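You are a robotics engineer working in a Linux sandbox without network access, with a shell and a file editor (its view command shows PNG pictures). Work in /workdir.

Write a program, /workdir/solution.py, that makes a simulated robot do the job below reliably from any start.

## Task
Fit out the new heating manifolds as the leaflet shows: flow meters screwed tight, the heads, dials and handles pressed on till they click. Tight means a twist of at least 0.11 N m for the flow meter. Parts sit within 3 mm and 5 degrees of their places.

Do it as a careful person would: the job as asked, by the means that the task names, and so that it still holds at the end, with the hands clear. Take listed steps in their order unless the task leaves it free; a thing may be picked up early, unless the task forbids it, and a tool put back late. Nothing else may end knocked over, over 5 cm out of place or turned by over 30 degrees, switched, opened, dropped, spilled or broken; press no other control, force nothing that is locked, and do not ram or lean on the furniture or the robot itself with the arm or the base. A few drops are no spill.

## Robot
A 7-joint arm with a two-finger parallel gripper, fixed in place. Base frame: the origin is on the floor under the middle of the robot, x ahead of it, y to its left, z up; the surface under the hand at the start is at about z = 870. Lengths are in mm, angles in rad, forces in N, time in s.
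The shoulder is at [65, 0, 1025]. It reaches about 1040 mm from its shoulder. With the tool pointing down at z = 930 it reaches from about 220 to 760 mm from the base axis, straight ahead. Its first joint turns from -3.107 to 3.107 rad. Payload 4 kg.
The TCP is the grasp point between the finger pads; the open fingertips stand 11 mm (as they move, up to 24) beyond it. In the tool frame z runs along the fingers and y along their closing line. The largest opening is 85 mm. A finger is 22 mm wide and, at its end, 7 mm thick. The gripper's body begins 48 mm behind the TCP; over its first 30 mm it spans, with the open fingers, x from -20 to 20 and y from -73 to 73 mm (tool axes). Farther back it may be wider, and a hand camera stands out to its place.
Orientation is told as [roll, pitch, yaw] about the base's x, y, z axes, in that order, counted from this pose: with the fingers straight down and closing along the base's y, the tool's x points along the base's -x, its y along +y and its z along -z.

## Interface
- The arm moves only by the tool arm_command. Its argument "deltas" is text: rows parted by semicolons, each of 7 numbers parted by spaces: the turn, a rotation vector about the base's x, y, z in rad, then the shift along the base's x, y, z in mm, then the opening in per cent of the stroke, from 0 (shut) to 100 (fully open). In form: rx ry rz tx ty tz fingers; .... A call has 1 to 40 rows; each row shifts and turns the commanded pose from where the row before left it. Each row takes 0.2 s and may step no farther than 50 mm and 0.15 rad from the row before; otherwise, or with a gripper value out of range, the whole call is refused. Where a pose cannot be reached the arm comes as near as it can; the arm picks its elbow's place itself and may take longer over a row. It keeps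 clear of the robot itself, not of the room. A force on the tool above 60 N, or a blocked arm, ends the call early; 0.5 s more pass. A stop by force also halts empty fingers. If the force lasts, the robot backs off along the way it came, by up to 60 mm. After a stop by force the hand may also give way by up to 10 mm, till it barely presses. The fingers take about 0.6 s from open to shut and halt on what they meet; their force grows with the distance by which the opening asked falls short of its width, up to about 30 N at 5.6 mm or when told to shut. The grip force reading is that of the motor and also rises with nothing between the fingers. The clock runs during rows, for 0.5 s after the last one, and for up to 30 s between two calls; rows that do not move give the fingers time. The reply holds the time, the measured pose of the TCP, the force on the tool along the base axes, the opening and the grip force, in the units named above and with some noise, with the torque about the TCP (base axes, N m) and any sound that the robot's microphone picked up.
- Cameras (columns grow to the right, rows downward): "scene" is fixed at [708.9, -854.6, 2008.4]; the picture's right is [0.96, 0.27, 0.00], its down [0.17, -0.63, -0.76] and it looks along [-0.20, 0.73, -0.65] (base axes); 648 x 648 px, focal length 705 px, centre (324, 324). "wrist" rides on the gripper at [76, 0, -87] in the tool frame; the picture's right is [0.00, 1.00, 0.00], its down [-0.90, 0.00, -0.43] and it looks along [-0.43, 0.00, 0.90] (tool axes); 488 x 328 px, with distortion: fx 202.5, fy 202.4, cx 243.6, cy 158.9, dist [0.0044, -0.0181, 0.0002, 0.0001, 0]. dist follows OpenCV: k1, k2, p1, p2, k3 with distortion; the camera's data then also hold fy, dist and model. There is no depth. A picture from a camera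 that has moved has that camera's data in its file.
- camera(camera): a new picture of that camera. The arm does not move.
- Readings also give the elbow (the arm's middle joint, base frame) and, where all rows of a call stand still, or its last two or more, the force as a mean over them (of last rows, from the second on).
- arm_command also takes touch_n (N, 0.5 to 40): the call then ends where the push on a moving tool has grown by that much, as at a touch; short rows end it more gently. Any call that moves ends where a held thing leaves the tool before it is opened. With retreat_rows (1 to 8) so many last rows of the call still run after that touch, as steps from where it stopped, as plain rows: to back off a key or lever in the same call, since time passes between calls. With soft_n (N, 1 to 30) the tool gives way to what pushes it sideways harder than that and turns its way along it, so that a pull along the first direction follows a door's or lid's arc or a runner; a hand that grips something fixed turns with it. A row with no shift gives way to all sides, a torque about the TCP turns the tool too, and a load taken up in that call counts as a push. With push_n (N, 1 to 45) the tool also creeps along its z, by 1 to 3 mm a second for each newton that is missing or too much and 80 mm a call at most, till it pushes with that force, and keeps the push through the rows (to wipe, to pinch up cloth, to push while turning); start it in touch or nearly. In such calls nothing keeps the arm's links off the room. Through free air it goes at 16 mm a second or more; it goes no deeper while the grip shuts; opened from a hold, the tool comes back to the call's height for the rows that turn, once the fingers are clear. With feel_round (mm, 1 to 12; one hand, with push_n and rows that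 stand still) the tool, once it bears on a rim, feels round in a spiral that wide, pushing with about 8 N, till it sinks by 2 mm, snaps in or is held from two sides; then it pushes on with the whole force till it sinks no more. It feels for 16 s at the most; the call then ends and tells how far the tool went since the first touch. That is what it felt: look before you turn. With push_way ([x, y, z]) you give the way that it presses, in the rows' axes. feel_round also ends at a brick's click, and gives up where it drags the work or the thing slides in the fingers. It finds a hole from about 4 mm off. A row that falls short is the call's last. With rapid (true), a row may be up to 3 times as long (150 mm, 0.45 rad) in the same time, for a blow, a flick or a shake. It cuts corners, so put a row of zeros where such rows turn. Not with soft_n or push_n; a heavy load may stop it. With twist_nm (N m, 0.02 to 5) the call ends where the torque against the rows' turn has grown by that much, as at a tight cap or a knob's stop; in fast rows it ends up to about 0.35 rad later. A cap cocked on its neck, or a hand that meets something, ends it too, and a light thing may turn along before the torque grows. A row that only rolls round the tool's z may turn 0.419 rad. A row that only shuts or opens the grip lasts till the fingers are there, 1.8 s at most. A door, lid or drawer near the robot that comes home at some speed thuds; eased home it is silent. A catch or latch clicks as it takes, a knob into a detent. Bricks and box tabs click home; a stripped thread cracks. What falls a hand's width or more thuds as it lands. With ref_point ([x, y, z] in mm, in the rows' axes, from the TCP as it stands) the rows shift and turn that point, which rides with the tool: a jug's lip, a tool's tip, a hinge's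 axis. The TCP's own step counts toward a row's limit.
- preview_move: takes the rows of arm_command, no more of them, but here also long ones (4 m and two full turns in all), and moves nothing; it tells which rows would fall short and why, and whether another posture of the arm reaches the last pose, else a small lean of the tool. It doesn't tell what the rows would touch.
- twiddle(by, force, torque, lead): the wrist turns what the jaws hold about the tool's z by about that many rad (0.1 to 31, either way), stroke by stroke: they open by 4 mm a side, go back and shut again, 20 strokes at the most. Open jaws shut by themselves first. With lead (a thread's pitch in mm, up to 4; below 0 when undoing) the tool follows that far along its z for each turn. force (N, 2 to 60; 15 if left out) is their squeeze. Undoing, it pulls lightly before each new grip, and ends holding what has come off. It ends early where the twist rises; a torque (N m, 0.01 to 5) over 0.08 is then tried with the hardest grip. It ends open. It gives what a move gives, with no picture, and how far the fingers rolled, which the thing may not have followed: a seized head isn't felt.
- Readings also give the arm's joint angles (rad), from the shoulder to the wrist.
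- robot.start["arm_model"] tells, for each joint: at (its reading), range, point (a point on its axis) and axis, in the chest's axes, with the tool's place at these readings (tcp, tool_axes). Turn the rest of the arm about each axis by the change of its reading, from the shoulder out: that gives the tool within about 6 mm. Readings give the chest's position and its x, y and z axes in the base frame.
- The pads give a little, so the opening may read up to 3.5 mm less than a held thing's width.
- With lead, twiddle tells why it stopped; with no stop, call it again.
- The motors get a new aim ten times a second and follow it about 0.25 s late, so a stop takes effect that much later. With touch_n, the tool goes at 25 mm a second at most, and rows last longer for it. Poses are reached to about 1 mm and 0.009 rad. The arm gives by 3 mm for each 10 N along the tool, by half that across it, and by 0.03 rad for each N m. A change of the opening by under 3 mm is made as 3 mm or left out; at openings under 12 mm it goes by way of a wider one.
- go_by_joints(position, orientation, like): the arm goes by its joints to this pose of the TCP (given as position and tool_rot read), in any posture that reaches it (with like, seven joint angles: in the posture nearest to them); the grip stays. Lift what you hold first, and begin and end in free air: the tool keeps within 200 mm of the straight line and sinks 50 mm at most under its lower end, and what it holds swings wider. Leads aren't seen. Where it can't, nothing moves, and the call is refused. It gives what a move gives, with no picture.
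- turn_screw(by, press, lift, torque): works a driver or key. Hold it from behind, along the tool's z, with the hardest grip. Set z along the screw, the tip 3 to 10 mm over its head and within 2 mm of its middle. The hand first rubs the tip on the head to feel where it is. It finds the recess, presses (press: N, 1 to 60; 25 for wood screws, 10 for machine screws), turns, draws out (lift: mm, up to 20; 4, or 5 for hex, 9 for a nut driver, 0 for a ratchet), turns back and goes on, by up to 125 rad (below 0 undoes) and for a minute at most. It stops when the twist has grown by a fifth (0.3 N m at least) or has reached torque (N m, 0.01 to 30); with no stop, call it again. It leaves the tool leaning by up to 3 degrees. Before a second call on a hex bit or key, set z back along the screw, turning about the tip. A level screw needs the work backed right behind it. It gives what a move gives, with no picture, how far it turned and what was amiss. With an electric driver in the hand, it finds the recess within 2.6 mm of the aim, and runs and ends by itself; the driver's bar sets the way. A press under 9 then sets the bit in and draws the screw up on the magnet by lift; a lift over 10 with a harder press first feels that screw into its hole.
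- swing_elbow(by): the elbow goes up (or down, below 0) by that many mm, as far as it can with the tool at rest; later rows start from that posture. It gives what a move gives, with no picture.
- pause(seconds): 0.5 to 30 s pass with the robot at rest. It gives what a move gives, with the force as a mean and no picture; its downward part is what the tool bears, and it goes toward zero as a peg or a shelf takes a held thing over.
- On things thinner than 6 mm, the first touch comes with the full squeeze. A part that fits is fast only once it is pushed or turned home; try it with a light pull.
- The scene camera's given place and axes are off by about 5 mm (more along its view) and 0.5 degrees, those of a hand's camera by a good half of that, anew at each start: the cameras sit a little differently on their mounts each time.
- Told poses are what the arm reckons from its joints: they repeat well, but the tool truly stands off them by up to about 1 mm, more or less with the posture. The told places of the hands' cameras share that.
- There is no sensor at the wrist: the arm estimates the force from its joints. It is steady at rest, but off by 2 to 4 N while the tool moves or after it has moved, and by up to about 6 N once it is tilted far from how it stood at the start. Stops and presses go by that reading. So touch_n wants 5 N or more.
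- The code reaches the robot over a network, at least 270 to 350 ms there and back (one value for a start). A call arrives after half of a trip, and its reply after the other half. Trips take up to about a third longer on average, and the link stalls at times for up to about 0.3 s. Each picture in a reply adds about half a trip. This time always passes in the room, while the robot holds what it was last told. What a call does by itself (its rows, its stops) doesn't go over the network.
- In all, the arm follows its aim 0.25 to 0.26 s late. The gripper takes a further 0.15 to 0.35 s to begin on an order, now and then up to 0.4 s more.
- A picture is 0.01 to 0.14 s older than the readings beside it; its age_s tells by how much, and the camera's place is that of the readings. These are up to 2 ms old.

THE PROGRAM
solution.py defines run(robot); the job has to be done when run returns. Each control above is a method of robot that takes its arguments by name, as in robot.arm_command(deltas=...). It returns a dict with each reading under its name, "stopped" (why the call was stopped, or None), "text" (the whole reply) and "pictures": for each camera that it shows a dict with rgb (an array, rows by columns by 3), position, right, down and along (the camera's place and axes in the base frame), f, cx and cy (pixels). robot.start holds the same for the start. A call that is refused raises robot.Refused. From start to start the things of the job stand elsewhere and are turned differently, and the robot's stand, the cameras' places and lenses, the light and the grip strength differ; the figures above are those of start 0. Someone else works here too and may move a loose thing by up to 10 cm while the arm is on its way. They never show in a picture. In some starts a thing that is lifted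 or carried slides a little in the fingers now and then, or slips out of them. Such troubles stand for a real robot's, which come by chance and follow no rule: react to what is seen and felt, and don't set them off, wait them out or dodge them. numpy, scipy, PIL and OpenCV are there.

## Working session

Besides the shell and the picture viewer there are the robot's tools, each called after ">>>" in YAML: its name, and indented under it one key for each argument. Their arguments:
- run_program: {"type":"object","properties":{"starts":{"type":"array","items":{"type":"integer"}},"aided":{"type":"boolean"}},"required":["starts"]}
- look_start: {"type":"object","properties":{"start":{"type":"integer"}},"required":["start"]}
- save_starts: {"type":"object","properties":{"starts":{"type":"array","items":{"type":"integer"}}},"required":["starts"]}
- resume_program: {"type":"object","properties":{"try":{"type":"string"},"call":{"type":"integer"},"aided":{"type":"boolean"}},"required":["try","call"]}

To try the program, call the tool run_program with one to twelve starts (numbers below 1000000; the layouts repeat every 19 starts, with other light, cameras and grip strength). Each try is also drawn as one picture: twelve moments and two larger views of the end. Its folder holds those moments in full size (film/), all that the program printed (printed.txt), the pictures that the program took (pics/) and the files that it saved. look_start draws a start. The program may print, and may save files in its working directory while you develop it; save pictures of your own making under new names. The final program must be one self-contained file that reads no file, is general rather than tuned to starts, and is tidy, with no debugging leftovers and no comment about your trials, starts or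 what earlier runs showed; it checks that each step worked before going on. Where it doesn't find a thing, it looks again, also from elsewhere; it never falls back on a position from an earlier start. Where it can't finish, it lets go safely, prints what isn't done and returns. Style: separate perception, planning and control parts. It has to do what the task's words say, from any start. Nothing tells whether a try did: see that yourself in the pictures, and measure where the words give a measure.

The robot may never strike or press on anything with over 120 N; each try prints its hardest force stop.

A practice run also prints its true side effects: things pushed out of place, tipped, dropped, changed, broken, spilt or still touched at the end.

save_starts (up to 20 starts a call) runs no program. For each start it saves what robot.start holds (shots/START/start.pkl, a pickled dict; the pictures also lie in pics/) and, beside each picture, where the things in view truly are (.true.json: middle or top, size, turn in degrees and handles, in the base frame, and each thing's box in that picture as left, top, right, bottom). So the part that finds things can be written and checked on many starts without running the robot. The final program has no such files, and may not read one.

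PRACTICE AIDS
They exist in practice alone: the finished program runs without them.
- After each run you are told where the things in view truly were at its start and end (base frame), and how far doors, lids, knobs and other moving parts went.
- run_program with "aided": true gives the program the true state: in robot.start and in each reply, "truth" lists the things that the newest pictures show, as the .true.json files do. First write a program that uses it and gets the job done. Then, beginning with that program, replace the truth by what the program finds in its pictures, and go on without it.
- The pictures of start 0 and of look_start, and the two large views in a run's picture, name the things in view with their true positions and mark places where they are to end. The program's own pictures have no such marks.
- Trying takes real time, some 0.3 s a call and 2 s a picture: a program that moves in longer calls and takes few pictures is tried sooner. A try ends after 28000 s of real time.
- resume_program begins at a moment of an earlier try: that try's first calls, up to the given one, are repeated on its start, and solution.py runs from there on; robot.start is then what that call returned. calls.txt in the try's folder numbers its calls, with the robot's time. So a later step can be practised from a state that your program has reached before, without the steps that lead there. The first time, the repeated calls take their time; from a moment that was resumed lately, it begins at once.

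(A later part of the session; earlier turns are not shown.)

```bash
cd /workdir/dev; cat src/a_geometry.py | head -310
```

```text
"""Fits out a pair of heating manifolds in the order of their leaflet.

Valve inserts and then heads go on the return bar, flow meters on the flow bar,
and last come the dials and the handles, red for flow and blue for return.
A part that does not lie ready for a grip from above is first stood up on the
bench or in the drilled block. Lengths are in mm, angles in rad, forces in N.

Parts of the program: geometry, models, perception, planning, control, the job.
"""
import itertools
from contextlib import suppress
from dataclasses import dataclass, field, replace
from functools import cached_property, lru_cache, partial

import cv2
import numpy as np
from scipy import ndimage
from scipy.linalg import block_diag
from scipy.optimize import least_squares
from scipy.spatial.transform import Rotation

# =============================================================================
# Geometry
# =============================================================================

X, Y, Z = np.eye(3)


def norm(v):
    return np.linalg.norm(v, axis=-1)


def unit(v):
    return v / np.maximum(norm(v), 1e-9)[..., None]


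def wrap(angle):
    return (angle + np.pi) % (2 * np.pi) - np.pi


def circle(count):
    return np.arange(count) * 2 * np.pi / count


def heading(angle):
    """Level unit vectors at these angles from the x axis."""
    return np.stack([np.cos(angle), np.sin(angle), np.zeros_like(angle)], -1)


def pose(position=(0, 0, 0), rotation=np.eye(3)):
    """A 4 x 4 pose, or a stack of them."""
    position = np.asarray(position, float)
    shape = np.broadcast_shapes(position.shape[:-1], rotation.shape[:-2])
    result = np.zeros(shape + (4, 4))
    result[..., :3, :3], result[..., :3, 3], result[..., 3, 3] = rotation, position, 1
    return result


def rotation_by(vector):
    vector = np.asarray(vector, float)
    return Rotation.from_rotvec(vector.reshape(-1, 3)).as_matrix().reshape(vector.shape + (3,))


def turn(axis, angle):
    """The pose that turns about an axis through the origin."""
    return pose(rotation=rotation_by(np.multiply.outer(angle, axis)))


def frame(z_axis, x_hint):
    """The rotation with this z axis and its x axis nearest to the hint."""
    z_axis = unit(np.asarray(z_axis, float))
    y_axis = unit(np.cross(z_axis, x_hint))
    return np.stack(np.broadcast_arrays(np.cross(y_axis, z_axis), y_axis, z_axis), -1)


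def inverse(T):
    back = np.swapaxes(T[..., :3, :3], -1, -2)
    return pose(-(back @ T[..., :3, 3:])[..., 0], back)


def apply(T, points):
    """Points (n x 3, or a single one) moved by a pose or by each pose of a stack."""
    points = np.asarray(points, float)
    if points.ndim == 1:
        return T[..., :3, :3] @ points + T[..., :3, 3]
    return points @ np.swapaxes(T[..., :3, :3], -1, -2) + T[..., None, :3, 3]


def shifted(T, offset):
    return pose(T[..., :3, 3] + offset, T[..., :3, :3])


def nudged(T, step, pivot=(0, 0, 0)):
    """A pose shifted by step[:3] and turned by step[3:] about its own point `pivot`."""
    rotation = rotation_by(step[..., 3:]) @ T[..., :3, :3]
    return pose(apply(T, pivot) + step[..., :3] - rotation @ np.asarray(pivot, float), rotation)


def turn_between(a, b):
    """The rotation vector, in base axes, that takes pose a to pose b."""
    change = b[..., :3, :3] @ np.swapaxes(a[..., :3, :3], -1, -2)
    return Rotation.from_matrix(change.reshape(-1, 3, 3)).as_rotvec().reshape(change.shape[:-1])


def yaw_of(T):
    return np.arctan2(T[1, 0], T[0, 0])


def angle_between(a, b):
    return np.arccos(np.clip(np.sum(unit(a) * unit(b), -1), -1, 1))


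def least(cost, starts, spread, rounds, count=36):
    """For each start, a state of low cost near it, found by drawing ever closer round the best so far."""
    random, states = np.random.default_rng(0), starts[:, None]
    for step in range(rounds):
        noise = random.normal(size=(len(starts), count, len(spread))) * spread * 0.75 ** step
        states = np.hstack([states, states[:, np.arange(count) % states.shape[1]] + noise])
        costs = cost(states.reshape(-1, len(spread))).reshape(len(starts), -1)
        states = np.take_along_axis(states, np.argsort(costs)[:, :5, None], 1)
    return states[np.argsort(costs.min(1)), 0]


@dataclass(frozen=True, eq=False)
class Solid:
    """A box, or a cylinder along its own z axis. The bevels round off its lower and upper edges."""
    pose: np.ndarray
    half: np.ndarray
    round: bool = False
    colour: str = ''
    bevels: tuple = (0, 0)

    def moved(self, T):
        return Solid(T @ self.pose, self.half, self.round, self.colour, self.bevels)

    def rounded(self, *bevels):
        return replace(self, bevels=bevels)

    @cached_property
    def bounds(self):
        """The lowest and the highest corner of an upright box round the solid."""
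        return self.pose[:3, 3] + np.outer((-1, 1), np.abs(self.pose[:3, :3]) @ self.half)

    def local(self, points):
        return (points - self.pose[:3, 3]) @ self.pose[:3, :3]

    def distance(self, points):
        """Signed distance of points from the surface."""
        p = np.abs(self.local(points))
        if self.round:
            gaps = [np.hypot(p[..., 0], p[..., 1]) - self.half[0], p[..., 2] - self.half[2]]
        else:
            gaps = [p[..., i] - self.half[i] for i in range(3)]
        outside = np.sqrt(sum(np.maximum(gap, 0) ** 2 for gap in gaps))
        return outside + np.minimum(np.maximum.reduce(gaps), 0)

    def entry(self, eye, rays):
        """How far along each unit ray from the eye the solid begins; infinite for a miss."""
        start, rays = self.local(eye), rays @ self.pose[:3, :3] + 1e-9
        low, high = (-self.half - start) / rays, (self.half - start) / rays
        enter, leave = np.minimum(low, high), np.maximum(low, high)
        if self.round:
            spread = rays[..., 0] ** 2 + rays[..., 1] ** 2
            middle = -(rays[..., :2] @ start[:2]) / spread
            square = middle ** 2 - (start[:2] @ start[:2] - self.half[0] ** 2) / spread
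            chord = np.sqrt(np.maximum(square, 0))
            enter[..., 0] = enter[..., 1] = middle - chord
            leave[..., 0] = leave[..., 1] = middle + chord
        enter = np.maximum(np.maximum(enter[..., 0], enter[..., 1]), enter[..., 2])
        leave = np.minimum(np.minimum(leave[..., 0], leave[..., 1]), leave[..., 2])
        return np.where((enter < leave) & (enter > 0), enter, np.inf)

    def edges(self, eye, spacing=2.0):
        """Points on the lines that may show as edges from the eye.

        Also returns their tangents, and how the bevels seem to shift them.
        """
        def line(middle, axis):
            length = self.half @ axis
            count = max(1, int(2 * length / spacing))
            steps = (np.arange(count) + 0.5) / count * 2 - 1
            return middle + np.outer(steps * length, axis), np.tile(axis, (count, 1))

        if self.round:
            radius, (x, y, _) = self.half[0], self.local(eye)
            angles = circle(max(8, int(2 * np.pi * radius / spacing)))
            lines = [(heading(angles) * radius + Z * end * self.half[2], heading(angles + np.pi / 2))
                     for end in (-1, 1)]
            graze = np.arccos(radius / max(np.hypot(x, y), radius))
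            lines += [line(heading(np.arctan2(y, x) + side * graze) * radius, Z) for side in (-1, 1)]
        else:
            lines = [line((a * u + b * v) * self.half, axis)
                     for u, v, axis in ((X, Y, Z), (Y, Z, X), (Z, X, Y))
                     for a, b in itertools.product((-1, 1), repeat=2)]
        points, tangents = map(np.vstack, zip(*lines))
        corners = np.sign(points) * (1 - np.abs(tangents))
        if self.round:
            corners[:, :2] = unit(points[:, :2])
        across = unit(np.cross(tangents, points - self.local(eye)))
        jut = np.sum(corners * across, 1)
        insets = np.where(points[:, 2] > 0, *self.bevels[::-1]) * (np.clip(jut, -1, 1) - jut)
        axes = self.pose[:3, :3].T
        return apply(self.pose, points), tangents @ axes, insets[:, None] * across @ axes

    def patches(self, spacing):
        """Middles of small patches that tile the surface, with their normals times their areas."""
        def cells(half):
            count = max(1, round(2 * half / spacing))
            return ((np.arange(count) + 0.5) / count * 2 - 1) * half

        tiles = []
        if self.round:
            radius, length = self.half[0], self.half[2]
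            ring = heading(circle(max(8, round(2 * np.pi * radius / spacing))))
            area = 4 * np.pi * radius * length / len(ring) / len(cells(length))
            tiles += [(ring * radius + Z * z, ring * area) for z in cells(length)]
            radii = cells(radius / 2) + radius / 2
            for r, end in itertools.product(radii, (-Z, Z)):
                ring = heading(circle(max(4, round(2 * np.pi * r / spacing))))
                area = 2 * np.pi * r * radius / len(radii) / len(ring)
                tiles.append((ring * r + end * length, ring * 0 + end * area))
        else:
            for (u, v, w), end in itertools.product(((X, Y, Z), (Y, Z, X), (Z, X, Y)), (-1, 1)):
                face = np.array([a * u + b * v for a in cells(self.half @ u) for b in cells(self.half @ v)])
                area = 4 * (self.half @ u) * (self.half @ v) / len(face)
                tiles.append((face + end * w * self.half, face * 0 + end * w * area))
        points, normals = map(np.vstack, zip(*tiles))
        return apply(self.pose, points), normals @ self.pose[:3, :3].T

    def outline(self):
        """Points whose convex hull is the solid."""
        if self.round:
            rim = heading(circle(24)) * self.half[0]
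            points = np.vstack([rim - Z * self.half[2], rim + Z * self.half[2]])
        else:
            points = np.array(list(itertools.product((-1, 1), repeat=3))) * self.half
        return apply(self.pose, points)

    def skin(self, spacing):
        """Points all over the surface, edges included."""
        def steps(half):
            return np.linspace(-half, half, int(np.ceil(2 * half / spacing)) + 1)

        if self.round:
            radius, length = self.half[0], self.half[2]
            rim = heading(circle(max(8, int(2 * np.pi * radius / spacing)))) * radius
            disc = np.array([[x, y, 0] for x in steps(radius) for y in steps(radius)] + [[0, 0, 0]])
            disc = disc[norm(disc) < radius - 1]
            points = np.vstack([rim + Z * z for z in steps(length)]
                               + [disc + Z * length, disc - Z * length])
        else:
            points = np.array(list(itertools.product(*map(steps, self.half))))
            points = points[np.isclose(np.abs(points), self.half).any(1)]
        return apply(self.pose, points)


def box(x, y, z, colour=''):
    """A box between the limits given for each axis."""
    limits = np.array([x, y, z], float)
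    return Solid(pose(limits.mean(1)), np.abs(limits[:, 1] - limits[:, 0]) / 2, False, colour)


def rod(start, end, diameter, colour=''):
    start, end = np.array(start, float), np.array(end, float)
    axes = frame(end - start, Y if abs(unit(end - start)[0]) > 0.9 else X)
    half = np.array([diameter, diameter, norm(end - start)]) / 2
    return Solid(pose((start + end) / 2, axes), half, True, colour)


def post(diameter, bottom, top, colour='', at=(0, 0)):
    return rod((*at, bottom), (*at, top), diameter, colour)


def moved(solids, T):
    return [solid.moved(T) for solid in solids]


def clearance(solids, points, reach=60.0):
    """Distance of each point from the nearest solid, up to `reach`."""
    flat = points.reshape(-1, 3)
    result = np.full(len(flat), reach)
    if len(flat) and solids:
        x, y, z = columns = flat.T.copy()
        lows, highs = np.stack([solid.bounds for solid in solids], 1) + [[[-reach]], [[reach]]]
        for i in np.flatnonzero(np.all((lows < columns.max(1)) & (highs > columns.min(1)), 1)):
            low, high = lows[i], highs[i]
            near = np.flatnonzero((z < high[2]) & (x > low[0]) & (x < high[0]) & (y > low[1]) & (y < high[1]))
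            if len(near):
                result[near] = np.minimum(result[near], solids[i].distance(flat[near]))
    return result.reshape(points.shape[:-1])


def cast(solids, eye, rays):
    """The distance to, and the number of, the first solid along each ray (-1 for none)."""
    entries = np.array([np.full(rays.shape[:-1], np.inf)] + [s.entry(eye, rays) for s in solids])
    return entries.min(0), entries.argmin(0) - 1


def hidden(solids, eye, points, slack=0.5):
    """Which points cannot be seen from the eye."""
    sight = np.linspace(points.mean(0), eye, 24)
    slop = norm(points - sight[0]).max() + norm(sight[1] - sight[0])
    solids = [solid for solid in solids if solid.distance(sight).min() < slop]
    return cast(solids, eye, unit(points - eye))[0] < norm(points - eye) - slack
```

```bash
cd /workdir/dev; cat src/b_models.py
```

```text
# =============================================================================
# Models
# =============================================================================

# --- The manifolds. Their frame lies on the bench midway between the dial
# --- pockets; x points from the flow bar to the return bar, y to the ball valves.

BAR = 42.0
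FLOW_PORTS = [np.array([-BAR, -58.0 - 50 * i, 76.0]) for i in range(4)]
RETURN_PORTS = [np.array([BAR, -83.0 - 50 * i, 74.0]) for i in range(4)]
POCKETS = {'red': np.array([-BAR, 0.0, 76.0]), 'blue': np.array([BAR, 0.0, 76.0])}
SPINDLES = {'red': np.array([-BAR, 65.0, 76.0]), 'blue': np.array([BAR, 65.0, 76.0])}
PLATE = box((-87.5, 78.5), (-307, 107), (0, 12), 'dark')
BRACKETS = [box((-72, 72), span, (12, 22), 'steel') for span in ((-42, -17), (-270, -245))]


def manifold_solids():
    solids = [PLATE, *BRACKETS]
    for x in (-BAR, BAR):
        solids += [box((x - 16, x + 16), (-271, 26), (22, 54), 'steel'),
                   rod((x, -285, 38), (x, -271, 38), 31, 'brass'),
                   rod((x, 26, 38), (x, 41, 38), 35, 'brass'),
                   rod((x, 41, 38), (x, 89, 38), 28, 'brass'),
                   rod((x, 89, 38), (x, 103, 38), 35, 'brass'),
                   post(18, 54, 76, 'brass', (x, 0)),
                   post(20, 50, 66, 'brass', (x, 65)),
                   box((x - 3, x + 3), (60, 70), (66, 76), 'steel')]
    for x, y, top in FLOW_PORTS + RETURN_PORTS:
        solids += [post(28, 54, top, 'brass', (x, y)),
                   rod((x - 41, y, 38), (x - 25, y, 38), 21, 'brass'),
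                   rod((x - 25, y, 38), (x - 16, y, 38), 26, 'brass')]
    return solids + [post(34, 54, 62, 'steel', port[:2]) for port in RETURN_PORTS]


MANIFOLD = manifold_solids()

# --- The drilled block. Its frame lies on the bench under the first row of holes.

BLOCK = box((-84, 84), (-22, 160), (0, 26), 'wood')
HOLES = ([(np.array([x, y, 26.0]), 16.6) for y in (0, 60) for x in (-69, -23, 23, 69)]
         + [(np.array([x, 130, 26.0]), 8.6) for x in (-45, 45)])

# --- The bench. Its frame lies on the front edge, with x across the top.

BENCH_LEVEL = 870.0
BENCH_TOP = box((0, 900), (-2000, 2000), (-60, 0), 'wood')
BENCH_DEPTH = 376.0     # as far as the knobs of the drawers at its back
DRAWERS = box((BENCH_DEPTH + 33, 900), (-2000, 2000), (0, 900), 'any')


def knobs(span, rows=((15, 43), (97, 260))):
    """What the drawers' knobs may take up along this span of the bench."""
    return [box((BENCH_DEPTH, BENCH_DEPTH + 35), span, heights, 'any') for heights in rows]


# --- The parts. A part's z runs up from the end that goes on the manifold.


@dataclass(frozen=True, eq=False)
class Waist:
    """A stretch of a part that the pads can take between them."""
    width: float
    low: float
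    high: float
    across: tuple = (1, 0, 0)
    flat: float = 0.0       # the breadth of its faces; none where it is round
    cost: float = 0.0


@dataclass(frozen=True, eq=False)
class Kind:
    name: str
    solids: list
    signs: tuple            # the colours by which it is spotted
    middle: float           # the height of the middle of what shows most
    tilts: tuple            # the angles, in degrees, at which it can rest, the usual one first
    waists: tuple           # the first one is taken for fitting
    tips: float             # the height of the fingertips in that grip
    slant: float = 0.0      # how far that grip may slant
    shoulder: float = 0.0   # the length of the shank, if it has one
    proud: float = 0.0      # how far over its seat it rests before it is made fast
    rim: float = 14.0       # how far over its seat it is held up if it misses the way in
    wan: float = -1.0       # the least vote that its white gets: a dial's face may take the wood's tint

    @cached_property
    def pivot(self):
        return Z * self.middle

    @cached_property
    def length(self):
        return self.hull[:, 2].max()

    @cached_property
    def lying(self):
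        """The tilt at which it lies on its side."""
        return next(tilt for tilt in self.tilts if 60 < tilt < 120)

    @cached_property
    def shank(self):
        """The diameter of the shank; infinite if it has none."""
        return 2 * self.solids[0].half[0] if self.shoulder else np.inf

    @cached_property
    def slide(self):
        """How far it can slide down in the fingers before it falls."""
        return self.waists[0].high - self.tips

    @cached_property
    def round(self):
        return self.solids[0].round

    @cached_property
    def hull(self):
        return np.vstack([solid.outline()[::2 if solid.round else 1] for solid in self.solids])

    @cached_property
    def skin(self):
        return np.vstack([solid.skin(5.0) for solid in self.solids])

    @cached_property
    def fine_skin(self):
        points = np.vstack([solid.skin(2.5) for solid in self.solids])
        return points[clearance(self.solids, points) > -0.3]

    @cached_property
    def patches(self):
        """Middles, normals times areas, and colour numbers of patches of the painted surface."""
        tiles = []
        for solid in self.solids:
            points, normals = solid.patches(6.0)
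            bare = clearance(self.solids, points + 0.05 * unit(normals)) > 0
            if solid.colour in PAINTS:
                tiles.append((points[bare], normals[bare], [PAINTS.index(solid.colour)] * bare.sum()))
        points, normals, paints = map(np.concatenate, zip(*tiles))
        return points, normals, paints.astype(int)


PAINTS = ('red', 'blue', 'white', 'brass')

INSERT = Kind('valve insert',
              [post(15.5, 0, 14.5, 'brass').rounded(1.2, 0), post(22, 14.5, 30.7, 'brass').rounded(1, 1.6),
               post(4, 30.7, 36, 'steel')],
              signs=('brass',), middle=20, tilts=(0, 79, 90), waists=(Waist(22, 15, 30),),
              tips=17.5, slant=0.55, shoulder=14.5)
HEAD = Kind('valve head',
            [post(40.2, 0, 6.2, 'white').rounded(1.8, 0), post(40.2, 6.2, 10.7, 'blue'),
             post(40.2, 10.7, 50.2, 'white').rounded(0, 5.5), post(15.7, 50.2, 53, 'blue'),
             post(30, -0.1, 1, 'dark')],
            signs=('white',), middle=25, tilts=(90, 0, 180, 170), waists=(Waist(40, 1, 47),), tips=20,
            proud=4.5, rim=20)
METER = Kind('flow meter',
             [post(15, 0, 13, 'brass').rounded(2, 0), post(27, 13, 31.6, 'red').rounded(0.5, 2.7),
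              post(17.3, 31.6, 66, 'white').rounded(0, 3.1)],
             signs=('red',), middle=24, tilts=(98.5, 0, 180),
             waists=(Waist(27, 13, 31), Waist(17, 33, 63, cost=0.8)),
             tips=22, shoulder=13, proud=4.4, rim=10.5)
DIALS = {colour: Kind(f'{colour} dial',
                      [post(7.3, 0, 16.2, 'brass'), post(40, 16.2, 32, colour).rounded(0.5, 2.6),
                       post(34.8, 32, 32.3, 'white')],
                      signs=(colour, 'white'), middle=24, tilts=(0, 46, 90, 180),
                      waists=(Waist(40, 16, 32), Waist(7.5, 0, 15, cost=2.0)),
                      tips=19, shoulder=16, proud=4.8, rim=13, wan=0.0)
         for colour in ('blue', 'red')}
HANDLES = {colour: Kind(f'{colour} handle',
                        [box((-11, 11), (-8, 8), (0, 16), colour).rounded(1.8, 1.8),
                         box((-27, 27), (-3.2, 3.2), (11.8, 28), colour).rounded(3.2, 3.2)],
                        signs=(colour,), middle=16, tilts=(90, 0, 180),
                        waists=(Waist(16, 0, 16, (0, 1, 0), flat=20), Waist(54, 12, 28, flat=6),
                                Waist(22, 0, 11, flat=14)),
                        tips=4, proud=5, rim=10)
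           for colour in ('blue', 'red')}
STOCK = {INSERT: 4, HEAD: 4, METER: 4, **dict.fromkeys([*DIALS.values(), *HANDLES.values()], 1)}


@dataclass(eq=False)
class Part:
    kind: Kind
    pose: np.ndarray
    merit: float = 0.0
    fitted: bool = False
    setbacks: int = 0
    tried: list = field(default_factory=list)       # poses of the tool in which it has been gone for
    history: list = field(default_factory=list)     # poses from which it has been taken

    @property
    def solids(self):
        return moved(self.kind.solids, self.pose)

    @property
    def middle(self):
        return apply(self.pose, self.kind.pivot)

    @property
    def tilt(self):
        return angle_between(self.pose[:3, 2], Z)

    @property
    def doubtful(self):
        """Whether it may be no more than a stain or a shadow."""
        return self.merit < 0.62 and not self.history

    def near(self, other):
        return (self.kind is other.kind and norm(self.middle - other.middle) < 5
                and angle_between(self.pose[:3, 2], other.pose[:3, 2]) < 0.3)


@dataclass(eq=False)
class Seat:
    """A place on the manifolds. `base` is the seat that has to be filled before it."""
    kind: Kind
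    top: np.ndarray     # its highest point while it is empty
    pose: np.ndarray
    base: 'Seat' = None
    part: Part = None
    visited: bool = False

    @property
    def vacant(self):
        return self.part is None and (self.base is None or self.base.part is not None)

    @property
    def perch(self):
        return shifted(self.pose, Z * self.kind.proud)


def seats_on(manifold):
    """All seats, in the order of the leaflet."""
    def seat(kind, top, depth, base=None):
        return Seat(kind, apply(manifold, top), manifold @ pose(top - Z * depth) @ turn(Z, np.pi / 2), base)

    inserts = [seat(INSERT, port, INSERT.shoulder) for port in RETURN_PORTS]
    heads = [seat(HEAD, port + Z * 22, 28, base) for port, base in zip(RETURN_PORTS, inserts)]
    meters = [seat(METER, port, 12) for port in FLOW_PORTS]
    dials = [seat(kind, POCKETS[colour], kind.shoulder) for colour, kind in DIALS.items()]
    handles = [seat(kind, SPINDLES[colour], 10) for colour, kind in HANDLES.items()]
    return inserts + heads + meters + dials + handles


# --- The mast on the robot's stand, in the base frame.

MAST = post(90, 740, 1600, at=(-65, 170))
MAST_HEAD = np.array([-30.0, 185, 1500])

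# --- The hand, in the tool frame.

STROKE = 85.0
PAD_WIDTH, PAD_LENGTH = 22.0, 37.5
CAMERA_MOUNT = pose((76, 0, -87), frame((-0.43, 0, 0.903), Y))


def fingertip(opening):
    """How far the fingertips stand beyond the TCP at this opening."""
    return np.sqrt(57.5 ** 2 - (opening / 2 - 5.7) ** 2) - 33.0


def link(a, b, size):
    """A bar of the finger linkage between two joints given as (y, z)."""
    a, b = np.array([0, *a], float), np.array([0, *b], float)
    return Solid(pose((a + b) / 2, frame(b - a, X)), np.array(size) / 2)


def finger_solids(opening):
    """Pads first, then what carries them."""
    face, tip = opening / 2, fingertip(opening)
    knuckle = (62.0, -70 - 0.22 * opening)
    pad = [box((-11, 11), (face, face + 7.5), (tip - PAD_LENGTH, tip)),
           box((-7.5, 7.5), (face + 7.5, face + 13), (tip - PAD_LENGTH, tip - 6))]
    linkage = [box((-14, 14), (face + 1, face + 15), (tip - 51, tip - PAD_LENGTH)),
               link((face + 8, tip - 46), (face + 25.7, tip - 52), (28, 13, 28)),
               link((face + 25.7, tip - 51), knuckle, (28, 14, 62)),
               link((13, -77.5), (face + 7.5, tip - 45), (39, 12, 65.5))]
    other = turn(Z, np.pi)
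    return pad + moved(pad, other), linkage + moved(linkage, other)


HAND_BODY = [box((-16, 16), (-19, 19), (-70, -50)),
             box((-20, 20), (-62, 62), (-100, -66)),
             post(77, -250, -103),
             box((-57, -33), (-18, 18), (-123, -85)),
             Solid(CAMERA_MOUNT @ pose((0, 0, -12)), np.array([16.0, 14, 13])),
             link((0, 0), (0, 38), (10, 12, 46)).moved(pose((34, 0, -124), frame((0.91, 0, 0.42), Y))),
             box((30, 79), (-52, 52), (-177, -146))]
WRIST = post(96, -350, -260).outline()


def hand_solids(opening):
    pads, linkage = finger_solids(opening)
    return pads + linkage + HAND_BODY


@lru_cache(maxsize=None)
def hand_skins(coarse):
    spacings, skins = (14, 30, 35) if coarse else (4, 7.5, 16), []
    for opening in range(int(STROKE) + 1):
        groups = [np.vstack([solid.skin(spacing) for solid in solids])
                  for solids, spacing in zip((*finger_solids(opening), HAND_BODY), spacings)]
        skins.append(np.vstack(groups))
    return np.array(skins), np.repeat((0.0, 1.0, 6.0), [len(group) for group in groups])


def hand_points(opening, coarse=False):
    """Points on the hand at an opening, or at each of several, and the berth that each should be given."""
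    skins, berths = hand_skins(coarse)
    return skins[np.int32(np.minimum(opening, STROKE))], berths
```

```bash
cd /workdir/dev; cat src/d_site.py
```

```text
# =============================================================================
# Perception: the manifolds, the block and the bench
# =============================================================================

def manifold_landmarks():
    """Layers of (colour, height, spots): each spot is (x, y, weight) in the manifold frame."""
    brass = [(x, y, 1) for x, y, _ in FLOW_PORTS + RETURN_PORTS]
    brass += [(x, y - 25, -0.5) for x, y, _ in FLOW_PORTS + RETURN_PORTS]
    valves = [(x, y, 1) for x in (-BAR, BAR) for y in (35, 55, 75, 95, -278)]
    valves += [(x - 30, y, 0.7) for x, y, _ in FLOW_PORTS]
    valves += [(x, y, -0.7) for x in (-90, 0, 90) for y in (35, 65, 95)]
    valves += [(x, y, -0.7) for x in (-BAR, BAR) for y in (-30, 125, -305)]
    plate = [(x, y, 0.3) for x in (-77, 0, 68) for y in range(-290, 100, 25)]
    plate += [(x, y, -0.3) for x in (-110, 105) for y in range(-290, 100, 25)]
    plate += [(x, y, -0.3) for x in range(-75, 76, 25) for y in (-325, 125)]
    return [('brass', 70, brass), ('brass', 42, valves), ('dark', 12, plate)]


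def search_layers(views, layers, middle, span, yaws, cell):
    """Slides a flat pattern over the bench. Returns (score, pose) for each yaw, best first."""
    margin = int(max(norm(np.array(spots)[:, :2]).max() for _, _, spots in layers) / cell) + 2
    half = int(span / cell)
    offsets = np.arange(-half - margin, half + margin + 1) * cell
    grid = np.stack(np.meshgrid(offsets + middle[0], offsets + middle[1]), -1)
    maps = []
    for colour, height, _ in layers:
        points = np.dstack([grid, np.full(grid.shape[:2], BENCH_LEVEL + height)])
        maps.append(cv2.GaussianBlur(mosaic(views, colour, points)[0], (0, 0), 7 / cell))
    results = []
    for yaw in yaws:
        score, spin = 0, turn(Z, yaw)[:2, :2]
        for image, (_, _, spots) in zip(maps, layers):
            for x, y, weight in spots:
                column, row = np.round(spin @ (x, y) / cell).astype(int) + margin
                score = score + weight * image[row:row + 2 * half + 1, column:column + 2 * half + 1]
        row, column = np.unravel_index(score.argmax(), score.shape)
        place = grid[row + margin, column + margin]
        results.append((score[row, column], pose((*place, BENCH_LEVEL)) @ turn(Z, yaw)))
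    return sorted(results, key=lambda result: -result[0])


def spot_manifold(views):
    """Rough poses of the manifolds anywhere within reach, the likeliest first."""
    found = search_layers(views, manifold_landmarks(), (100, 0), 900, circle(90), 6)
    kept = []
    for score, T in found:
        if all(norm(T[:3, 3] - other[:3, 3]) > 60 or T[:3, 0] @ other[:3, 0] < 0.9
               for _, other in kept):
            kept.append((score, T))
    return kept[:4]


def block_landmarks():
    holes = [(x, y, 1) for (x, y, _), _ in HOLES]
    blanks = [(x, y, -0.3) for x in (-46, 0, 46) for y in (0, 30, 60, 95)]
    blanks += [(x, y, -0.3) for x in (-69, -23, 23, 69) for y in (30, 95)]
    face = [(x, y, 0.3) for x, y, _ in blanks]
    return [('hollow', 26, holes + blanks), ('wood', 26, face)]


# A ring is a centre, the picture layer that shows it, and bands of (from, to, weight) in radius.
PORT_BANDS = ((5.5, 8.3, -1.0), (9.3, 13.5, 1.6), (14.5, 17.0, -0.6))
POCKET_BANDS = ((1.0, 4.2, -1.0), (5.0, 8.7, 1.6), (9.5, 12.0, -0.6))
MANIFOLD_RINGS = ([(port, 'gleam', PORT_BANDS) for port in FLOW_PORTS + RETURN_PORTS]
                  + [(pocket, 'gleam', POCKET_BANDS) for pocket in POCKETS.values()])
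BLOCK_RINGS = [(hole, 'light', ((bore / 2 - 2.5, bore / 2, -1.0), (bore / 2, bore / 2 + 2.5, 1.0)))
               for hole, bore in HOLES]


def find_ring(view, centre, layer, bands, reach):
    """Where a level ring shows within `reach` of a point: (point, strength), or None."""
    cell, outer = 0.4, bands[-1][1]
    slope = angle_between(view.eye - centre, Z)
    rim = view.project(centre + heading(circle(12)) * outer)
    if slope > 0.9 or view.scale(centre) < 0.55 or view.read(view.open_sight, rim).min() < 1:
        return None
    size, margin = int(outer / cell) + 1, int(reach / cell) + 1
    steps = np.arange(-size - margin, size + margin + 1) * cell
    grid = np.dstack([*np.meshgrid(steps, steps), np.zeros((len(steps),) * 2)])
    patch = view.read(view.layer(layer), view.project(centre + grid))
    radius = norm(grid[margin:-margin, margin:-margin])
    kernel = 0
    for low, high, weight in bands:
        band = ramp(radius, low - cell, low + cell) * ramp(radius, high + cell, high - cell)
        kernel = kernel + weight * band / band.sum()
    match = cv2.matchTemplate(patch, kernel.astype(np.float32), cv2.TM_CCORR)
    row, column = np.unravel_index(match.argmax(), match.shape)
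    if not (0 < row < 2 * margin and 0 < column < 2 * margin):
        return None
    offset = [column + peak(*match[row, column - 1:column + 2]) - margin,
              row + peak(*match[row - 1:row + 2, column]) - margin, 0]
    return centre + np.array(offset) * cell, match[row, column]


def calibrate(views, places, ring_sets):
    """Fits the places of things with rings on them, and the seat of the hand's camera.

    Returns the places, the camera's correction and how many rings each thing agrees with.
    """
    def unpack(x):
        moves = [nudged(T, np.r_[step[:3], 0, 0, step[3] / 200])
                 for T, step in zip(places, x[6:].reshape(-1, 4))]
        return moves, pose(x[:3], rotation_by(x[3:6] / 200))

    def misses(x):
        moves, correction = unpack(x)
        return np.concatenate([
            (view.project(apply(moves[k], centres), view.told @ correction) - pixels) * trust
            for view, k, centres, pixels, trust in sightings])

    def residuals(x):
        return np.r_[misses(x).ravel(), x[:6] / 20, x[8::4] / 3]

    x = np.zeros(6 + 4 * len(places))
    for reach, spread in ((11, 2.0), (5, 0.7), (2.5, 0.4)):
        moves, correction = unpack(x)
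        sightings = []
        for view, (k, rings) in itertools.product(views, enumerate(ring_sets)):
            view.correct(correction)
            found = [(ring[0], find_ring(view, apply(moves[k], ring[0]), *ring[1:], reach))
                     for ring in rings]
            found = [(centre, view.project(hit[0])) for centre, hit in found if hit and hit[1] > 0.3]
            if found:
                trust = 1.0 if rings[0][1] == 'light' else 0.6
                sightings.append((view, k, *map(np.array, zip(*found)), trust))
        if not sightings:
            return places, np.eye(4), [0] * len(places)
        x = least_squares(residuals, x, loss='cauchy', f_scale=spread).x
    moves, correction = unpack(x)
    for view in views:
        view.correct(correction)
    owners = np.concatenate([[k] * len(centres) for _, k, centres, _, _ in sightings])
    return moves, correction, np.bincount(owners[norm(misses(x)) < 0.7], minlength=len(places))


def find_bench(views, manifold):
    """The bench's frame, from its front edge, which runs roughly along the manifolds."""
    edge = [(side * x, y, side) for x in (3, 8) for side in (-1, 1) for y in range(-600, 601, 20)]
    yaws = yaw_of(manifold) + np.linspace(-0.06, 0.06, 25)
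    middle = apply(manifold, PLATE.pose[:3, 3])
    bench = search_layers(views, [('wood', 0, edge)], middle - 140 * manifold[:3, 0], 50, yaws, 2)[0][1]
    return bench @ pose(apply(inverse(bench), middle) * Y)


def find_knobs(views, bench):
    """Solids for the knobs, which are rosier than the bench, and for the stretches not seen."""
    cell = 2.0
    x, y = np.meshgrid(BENCH_DEPTH + np.array([3, 6, 9]), np.arange(-800, 801, cell))
    rosy, count = mosaic(views, 'rosy', apply(bench, np.dstack([x, y, 0 * x + 29])))
    rosy = ndimage.gaussian_filter1d(rosy.mean(1), 3 / cell)
    taken = (rosy - ndimage.median_filter(rosy, int(120 / cell)) > 0.025) | (count.min(1) < 0.9)
    labels = ndimage.label(ndimage.maximum_filter1d(taken, int(10 / cell)))[0]
    return [solid for span, in ndimage.find_objects(labels) for solid in knobs(y[span, 0][[0, -1]])]


def bench_grid(bench, cell):
    """Points all over the stretch of the bench that the arm can reach."""
    x, y = np.meshgrid(np.arange(0, BENCH_DEPTH + 20, cell), np.arange(-740, 741, cell))
    return apply(bench, np.dstack([x, y, 0 * x]))


def find_clutter(views, site):
    """Posts that stand for foreign things. A dark patch too wide for a tool is taken for a mat."""
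    cell = 4.0
    grid = bench_grid(site.bench, cell)
    dark = np.uint8(mosaic(views, 'dark', grid)[0] > 0.42)
    for operation, size in ((cv2.MORPH_CLOSE, 13), (cv2.MORPH_OPEN, 9)):
        dark = cv2.morphologyEx(dark, operation, cv2.getStructuringElement(cv2.MORPH_ELLIPSE, (size, size)))
    labels, count = ndimage.label(dark)
    posts = []
    for patch in (grid[labels == label] for label in range(1, count + 1)):
        middle = patch.mean(0)
        if 2200 < len(patch) * cell ** 2 < 12000 and clearance(site.fixtures(), middle, 200.0) > 150:
            width = 2 * norm(patch - middle).max()
            posts.append(post(width, BENCH_LEVEL, BENCH_LEVEL + 75, 'any', middle[:2]))
    return posts


def find_bare(views, site):
    """Spots on the bench with nothing but wood, or loose parts, round them."""
    cell = 10.0
    grid = bench_grid(site.bench, cell)
    bare = (mosaic(views, 'wood', grid)[0] > 0.5) | (clearance(site.part_solids(), grid) < 30)
    bare = ndimage.uniform_filter(bare.astype(float), 11, mode='constant') > 0.85
    return grid[::2, 7::2][bare[::2, 7::2]]


class Site:
    """Where everything on the bench is, as far as it is known."""

    def __init__(self):
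        self.manifold = self.bench = self.block = None
        self.knobs, self.clutter = knobs((-2000, 2000)), []
        self.parts, self.astray, self.seats = [], [], []
        self.bare = np.zeros((0, 3))

    def place(self, manifold):
        """Notes where the manifolds are; until it is measured, the bench is guessed from that."""
        self.manifold, self.seats = manifold, seats_on(manifold)
        self.bench = manifold @ pose(PLATE.pose[:3, 3] * Y - 130 * X)

    @property
    def loose(self):
        return [part for part in self.parts if not part.fitted]

    def wanted(self):
        """The kinds of which some are still to be fitted."""
        return [kind for kind, count in STOCK.items()
                if sum(part.fitted and part.kind is kind for part in self.parts) < count]

    def missing(self, besides=()):
        """The kinds of which some are not accounted for."""
        return [kind for kind, count in STOCK.items()
                if sum(part.kind is kind and not part.doubtful for part in (*self.parts, *besides)) < count]

    def from_plate(self, part):
        """How far a part is from the manifolds' plate, seen from above."""
        return PLATE.moved(self.manifold).distance(part.middle * (1, 1, 0) + Z * BENCH_LEVEL)

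    def seats_round(self, point, reach):
        """The vacant seats within reach of a point, seen from above, the nearest first."""
        distances = {seat: norm((seat.top - point)[:2]) for seat in self.seats if seat.vacant}
        return sorted((seat for seat in distances if distances[seat] < reach), key=distances.get)

    def fill(self, seat, part):
        self.parts = [other for other in self.parts
                      if other is part or other.fitted or norm((other.pose - seat.pose)[:3, 3]) > 12]
        seat.part, part.pose, part.fitted = part, seat.pose, True

    def vacate(self, seat):
        seat.part.fitted = False
        seat.part = None

    def furniture(self):
        return moved([BENCH_TOP, DRAWERS] + self.knobs + knobs((-2000, 2000), [(260, 900)]), self.bench)

    def fixtures(self):
        block = [] if self.block is None else [BLOCK.moved(self.block)]
        return moved(MANIFOLD, self.manifold) + block + self.clutter

    def part_solids(self, without=()):
        return [solid for part in self.parts if part not in without for solid in part.solids]

    def obstacles(self, without=()):
        return self.furniture() + self.fixtures() + self.part_solids(without)

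    def scenery(self, without=()):
        """What a camera sees; the rows of knobs are mostly gaps, so they hide nothing."""
        return moved([BENCH_TOP, DRAWERS], self.bench) + self.fixtures() + self.part_solids(without)

    def skyline(self):
        """Few and plain solids that cover everything."""
        top = max([80.0] + [apply(part.pose, part.kind.hull)[:, 2].max() - BENCH_LEVEL
                            for part in self.parts if part.fitted])
        return (moved([BENCH_TOP, box((BENCH_DEPTH, 900), (-2000, 2000), (0, 900)),
                       box((-20, 900), (-2000, 2000), (0, 80))], self.bench)
                + [box((-66, 66), (-262, 96), (0, top)).moved(self.manifold)])

    def floor(self, points):
        """The height of the bench, or of the slab that lies on it, under each point."""
        level = np.full(points.shape[:-1], BENCH_LEVEL)
        for slab in moved([PLATE, *BRACKETS], self.manifold) + [BLOCK.moved(self.block)]:
            local = np.abs(slab.local(points))
            over = (local[..., 0] < slab.half[0]) & (local[..., 1] < slab.half[1])
            level = np.where(over, slab.pose[2, 3] + slab.half[2], level)
        return level

    def rest(self, kind, spots, yaws, tilt):
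        """Poses in which a part rests at this tilt with its middle over these spots."""
        leaning = turn(X, tilt) @ pose(-kind.pivot)
        height = self.floor(spots) - apply(leaning, kind.hull)[:, 2].min()
        return pose(spots * (1, 1, 0) + Z * height[..., None]) @ turn(Z, yaws) @ leaning

    def holes(self, kind):
        """Poses in which a part stands in a hole of the block, each with the play it has there."""
        return [(self.block @ pose(hole - Z * kind.shoulder), bore - kind.shank)
                for hole, bore in HOLES if bore > kind.shank]

    def perches(self, kind):
        """Poses in which a part may have been left loose on a seat."""
        return [seat.perch for seat in self.seats if seat.kind is kind and seat.vacant and seat.visited]

    def stands(self, kind):
        """Poses in which a part stands in a hole, or loosely on a seat."""
        return [stand for stand, _ in self.holes(kind)] + self.perches(kind)

    def standing(self, part):
        return part.tilt < 0.25 and any(norm((part.pose - T)[:3, 3]) < 7 for T in self.stands(part.kind))


class Relief:
    """A map of how high things stand on the bench, each of them widened a little."""

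    CELL = 3.0
    LOWEST = 26.0       # allows for what may lie about unseen

    def __init__(self, site):
        self.frame = inverse(site.bench @ pose((-150, -900, 0)))
        tops = np.full((600, 200), self.LOWEST, np.float32)
        for solid in sorted(site.fixtures() + site.part_solids(), key=lambda solid: solid.bounds[1, 2]):
            outline = apply(self.frame, solid.outline())
            corners = cv2.convexHull(np.int32(outline[:, :2] / self.CELL + 0.5))
            cv2.fillConvexPoly(tops, corners, max(outline[:, 2].max(), self.LOWEST))
        self.tops = cv2.dilate(tops, cv2.getStructuringElement(cv2.MORPH_ELLIPSE, (9, 9)))

    def headroom(self, tools, points):
        """How far each pose of the tool keeps these points, which ride with it, above everything."""
        x, y, z = np.moveaxis(apply(self.frame @ tools, points), -1, 0)
        rows, columns = (np.clip(np.int32(along / self.CELL + 0.5), 0, size - 1)
                         for along, size in zip((y, x), self.tops.shape))
        return (z - self.tops[rows, columns]).min(-1)
```

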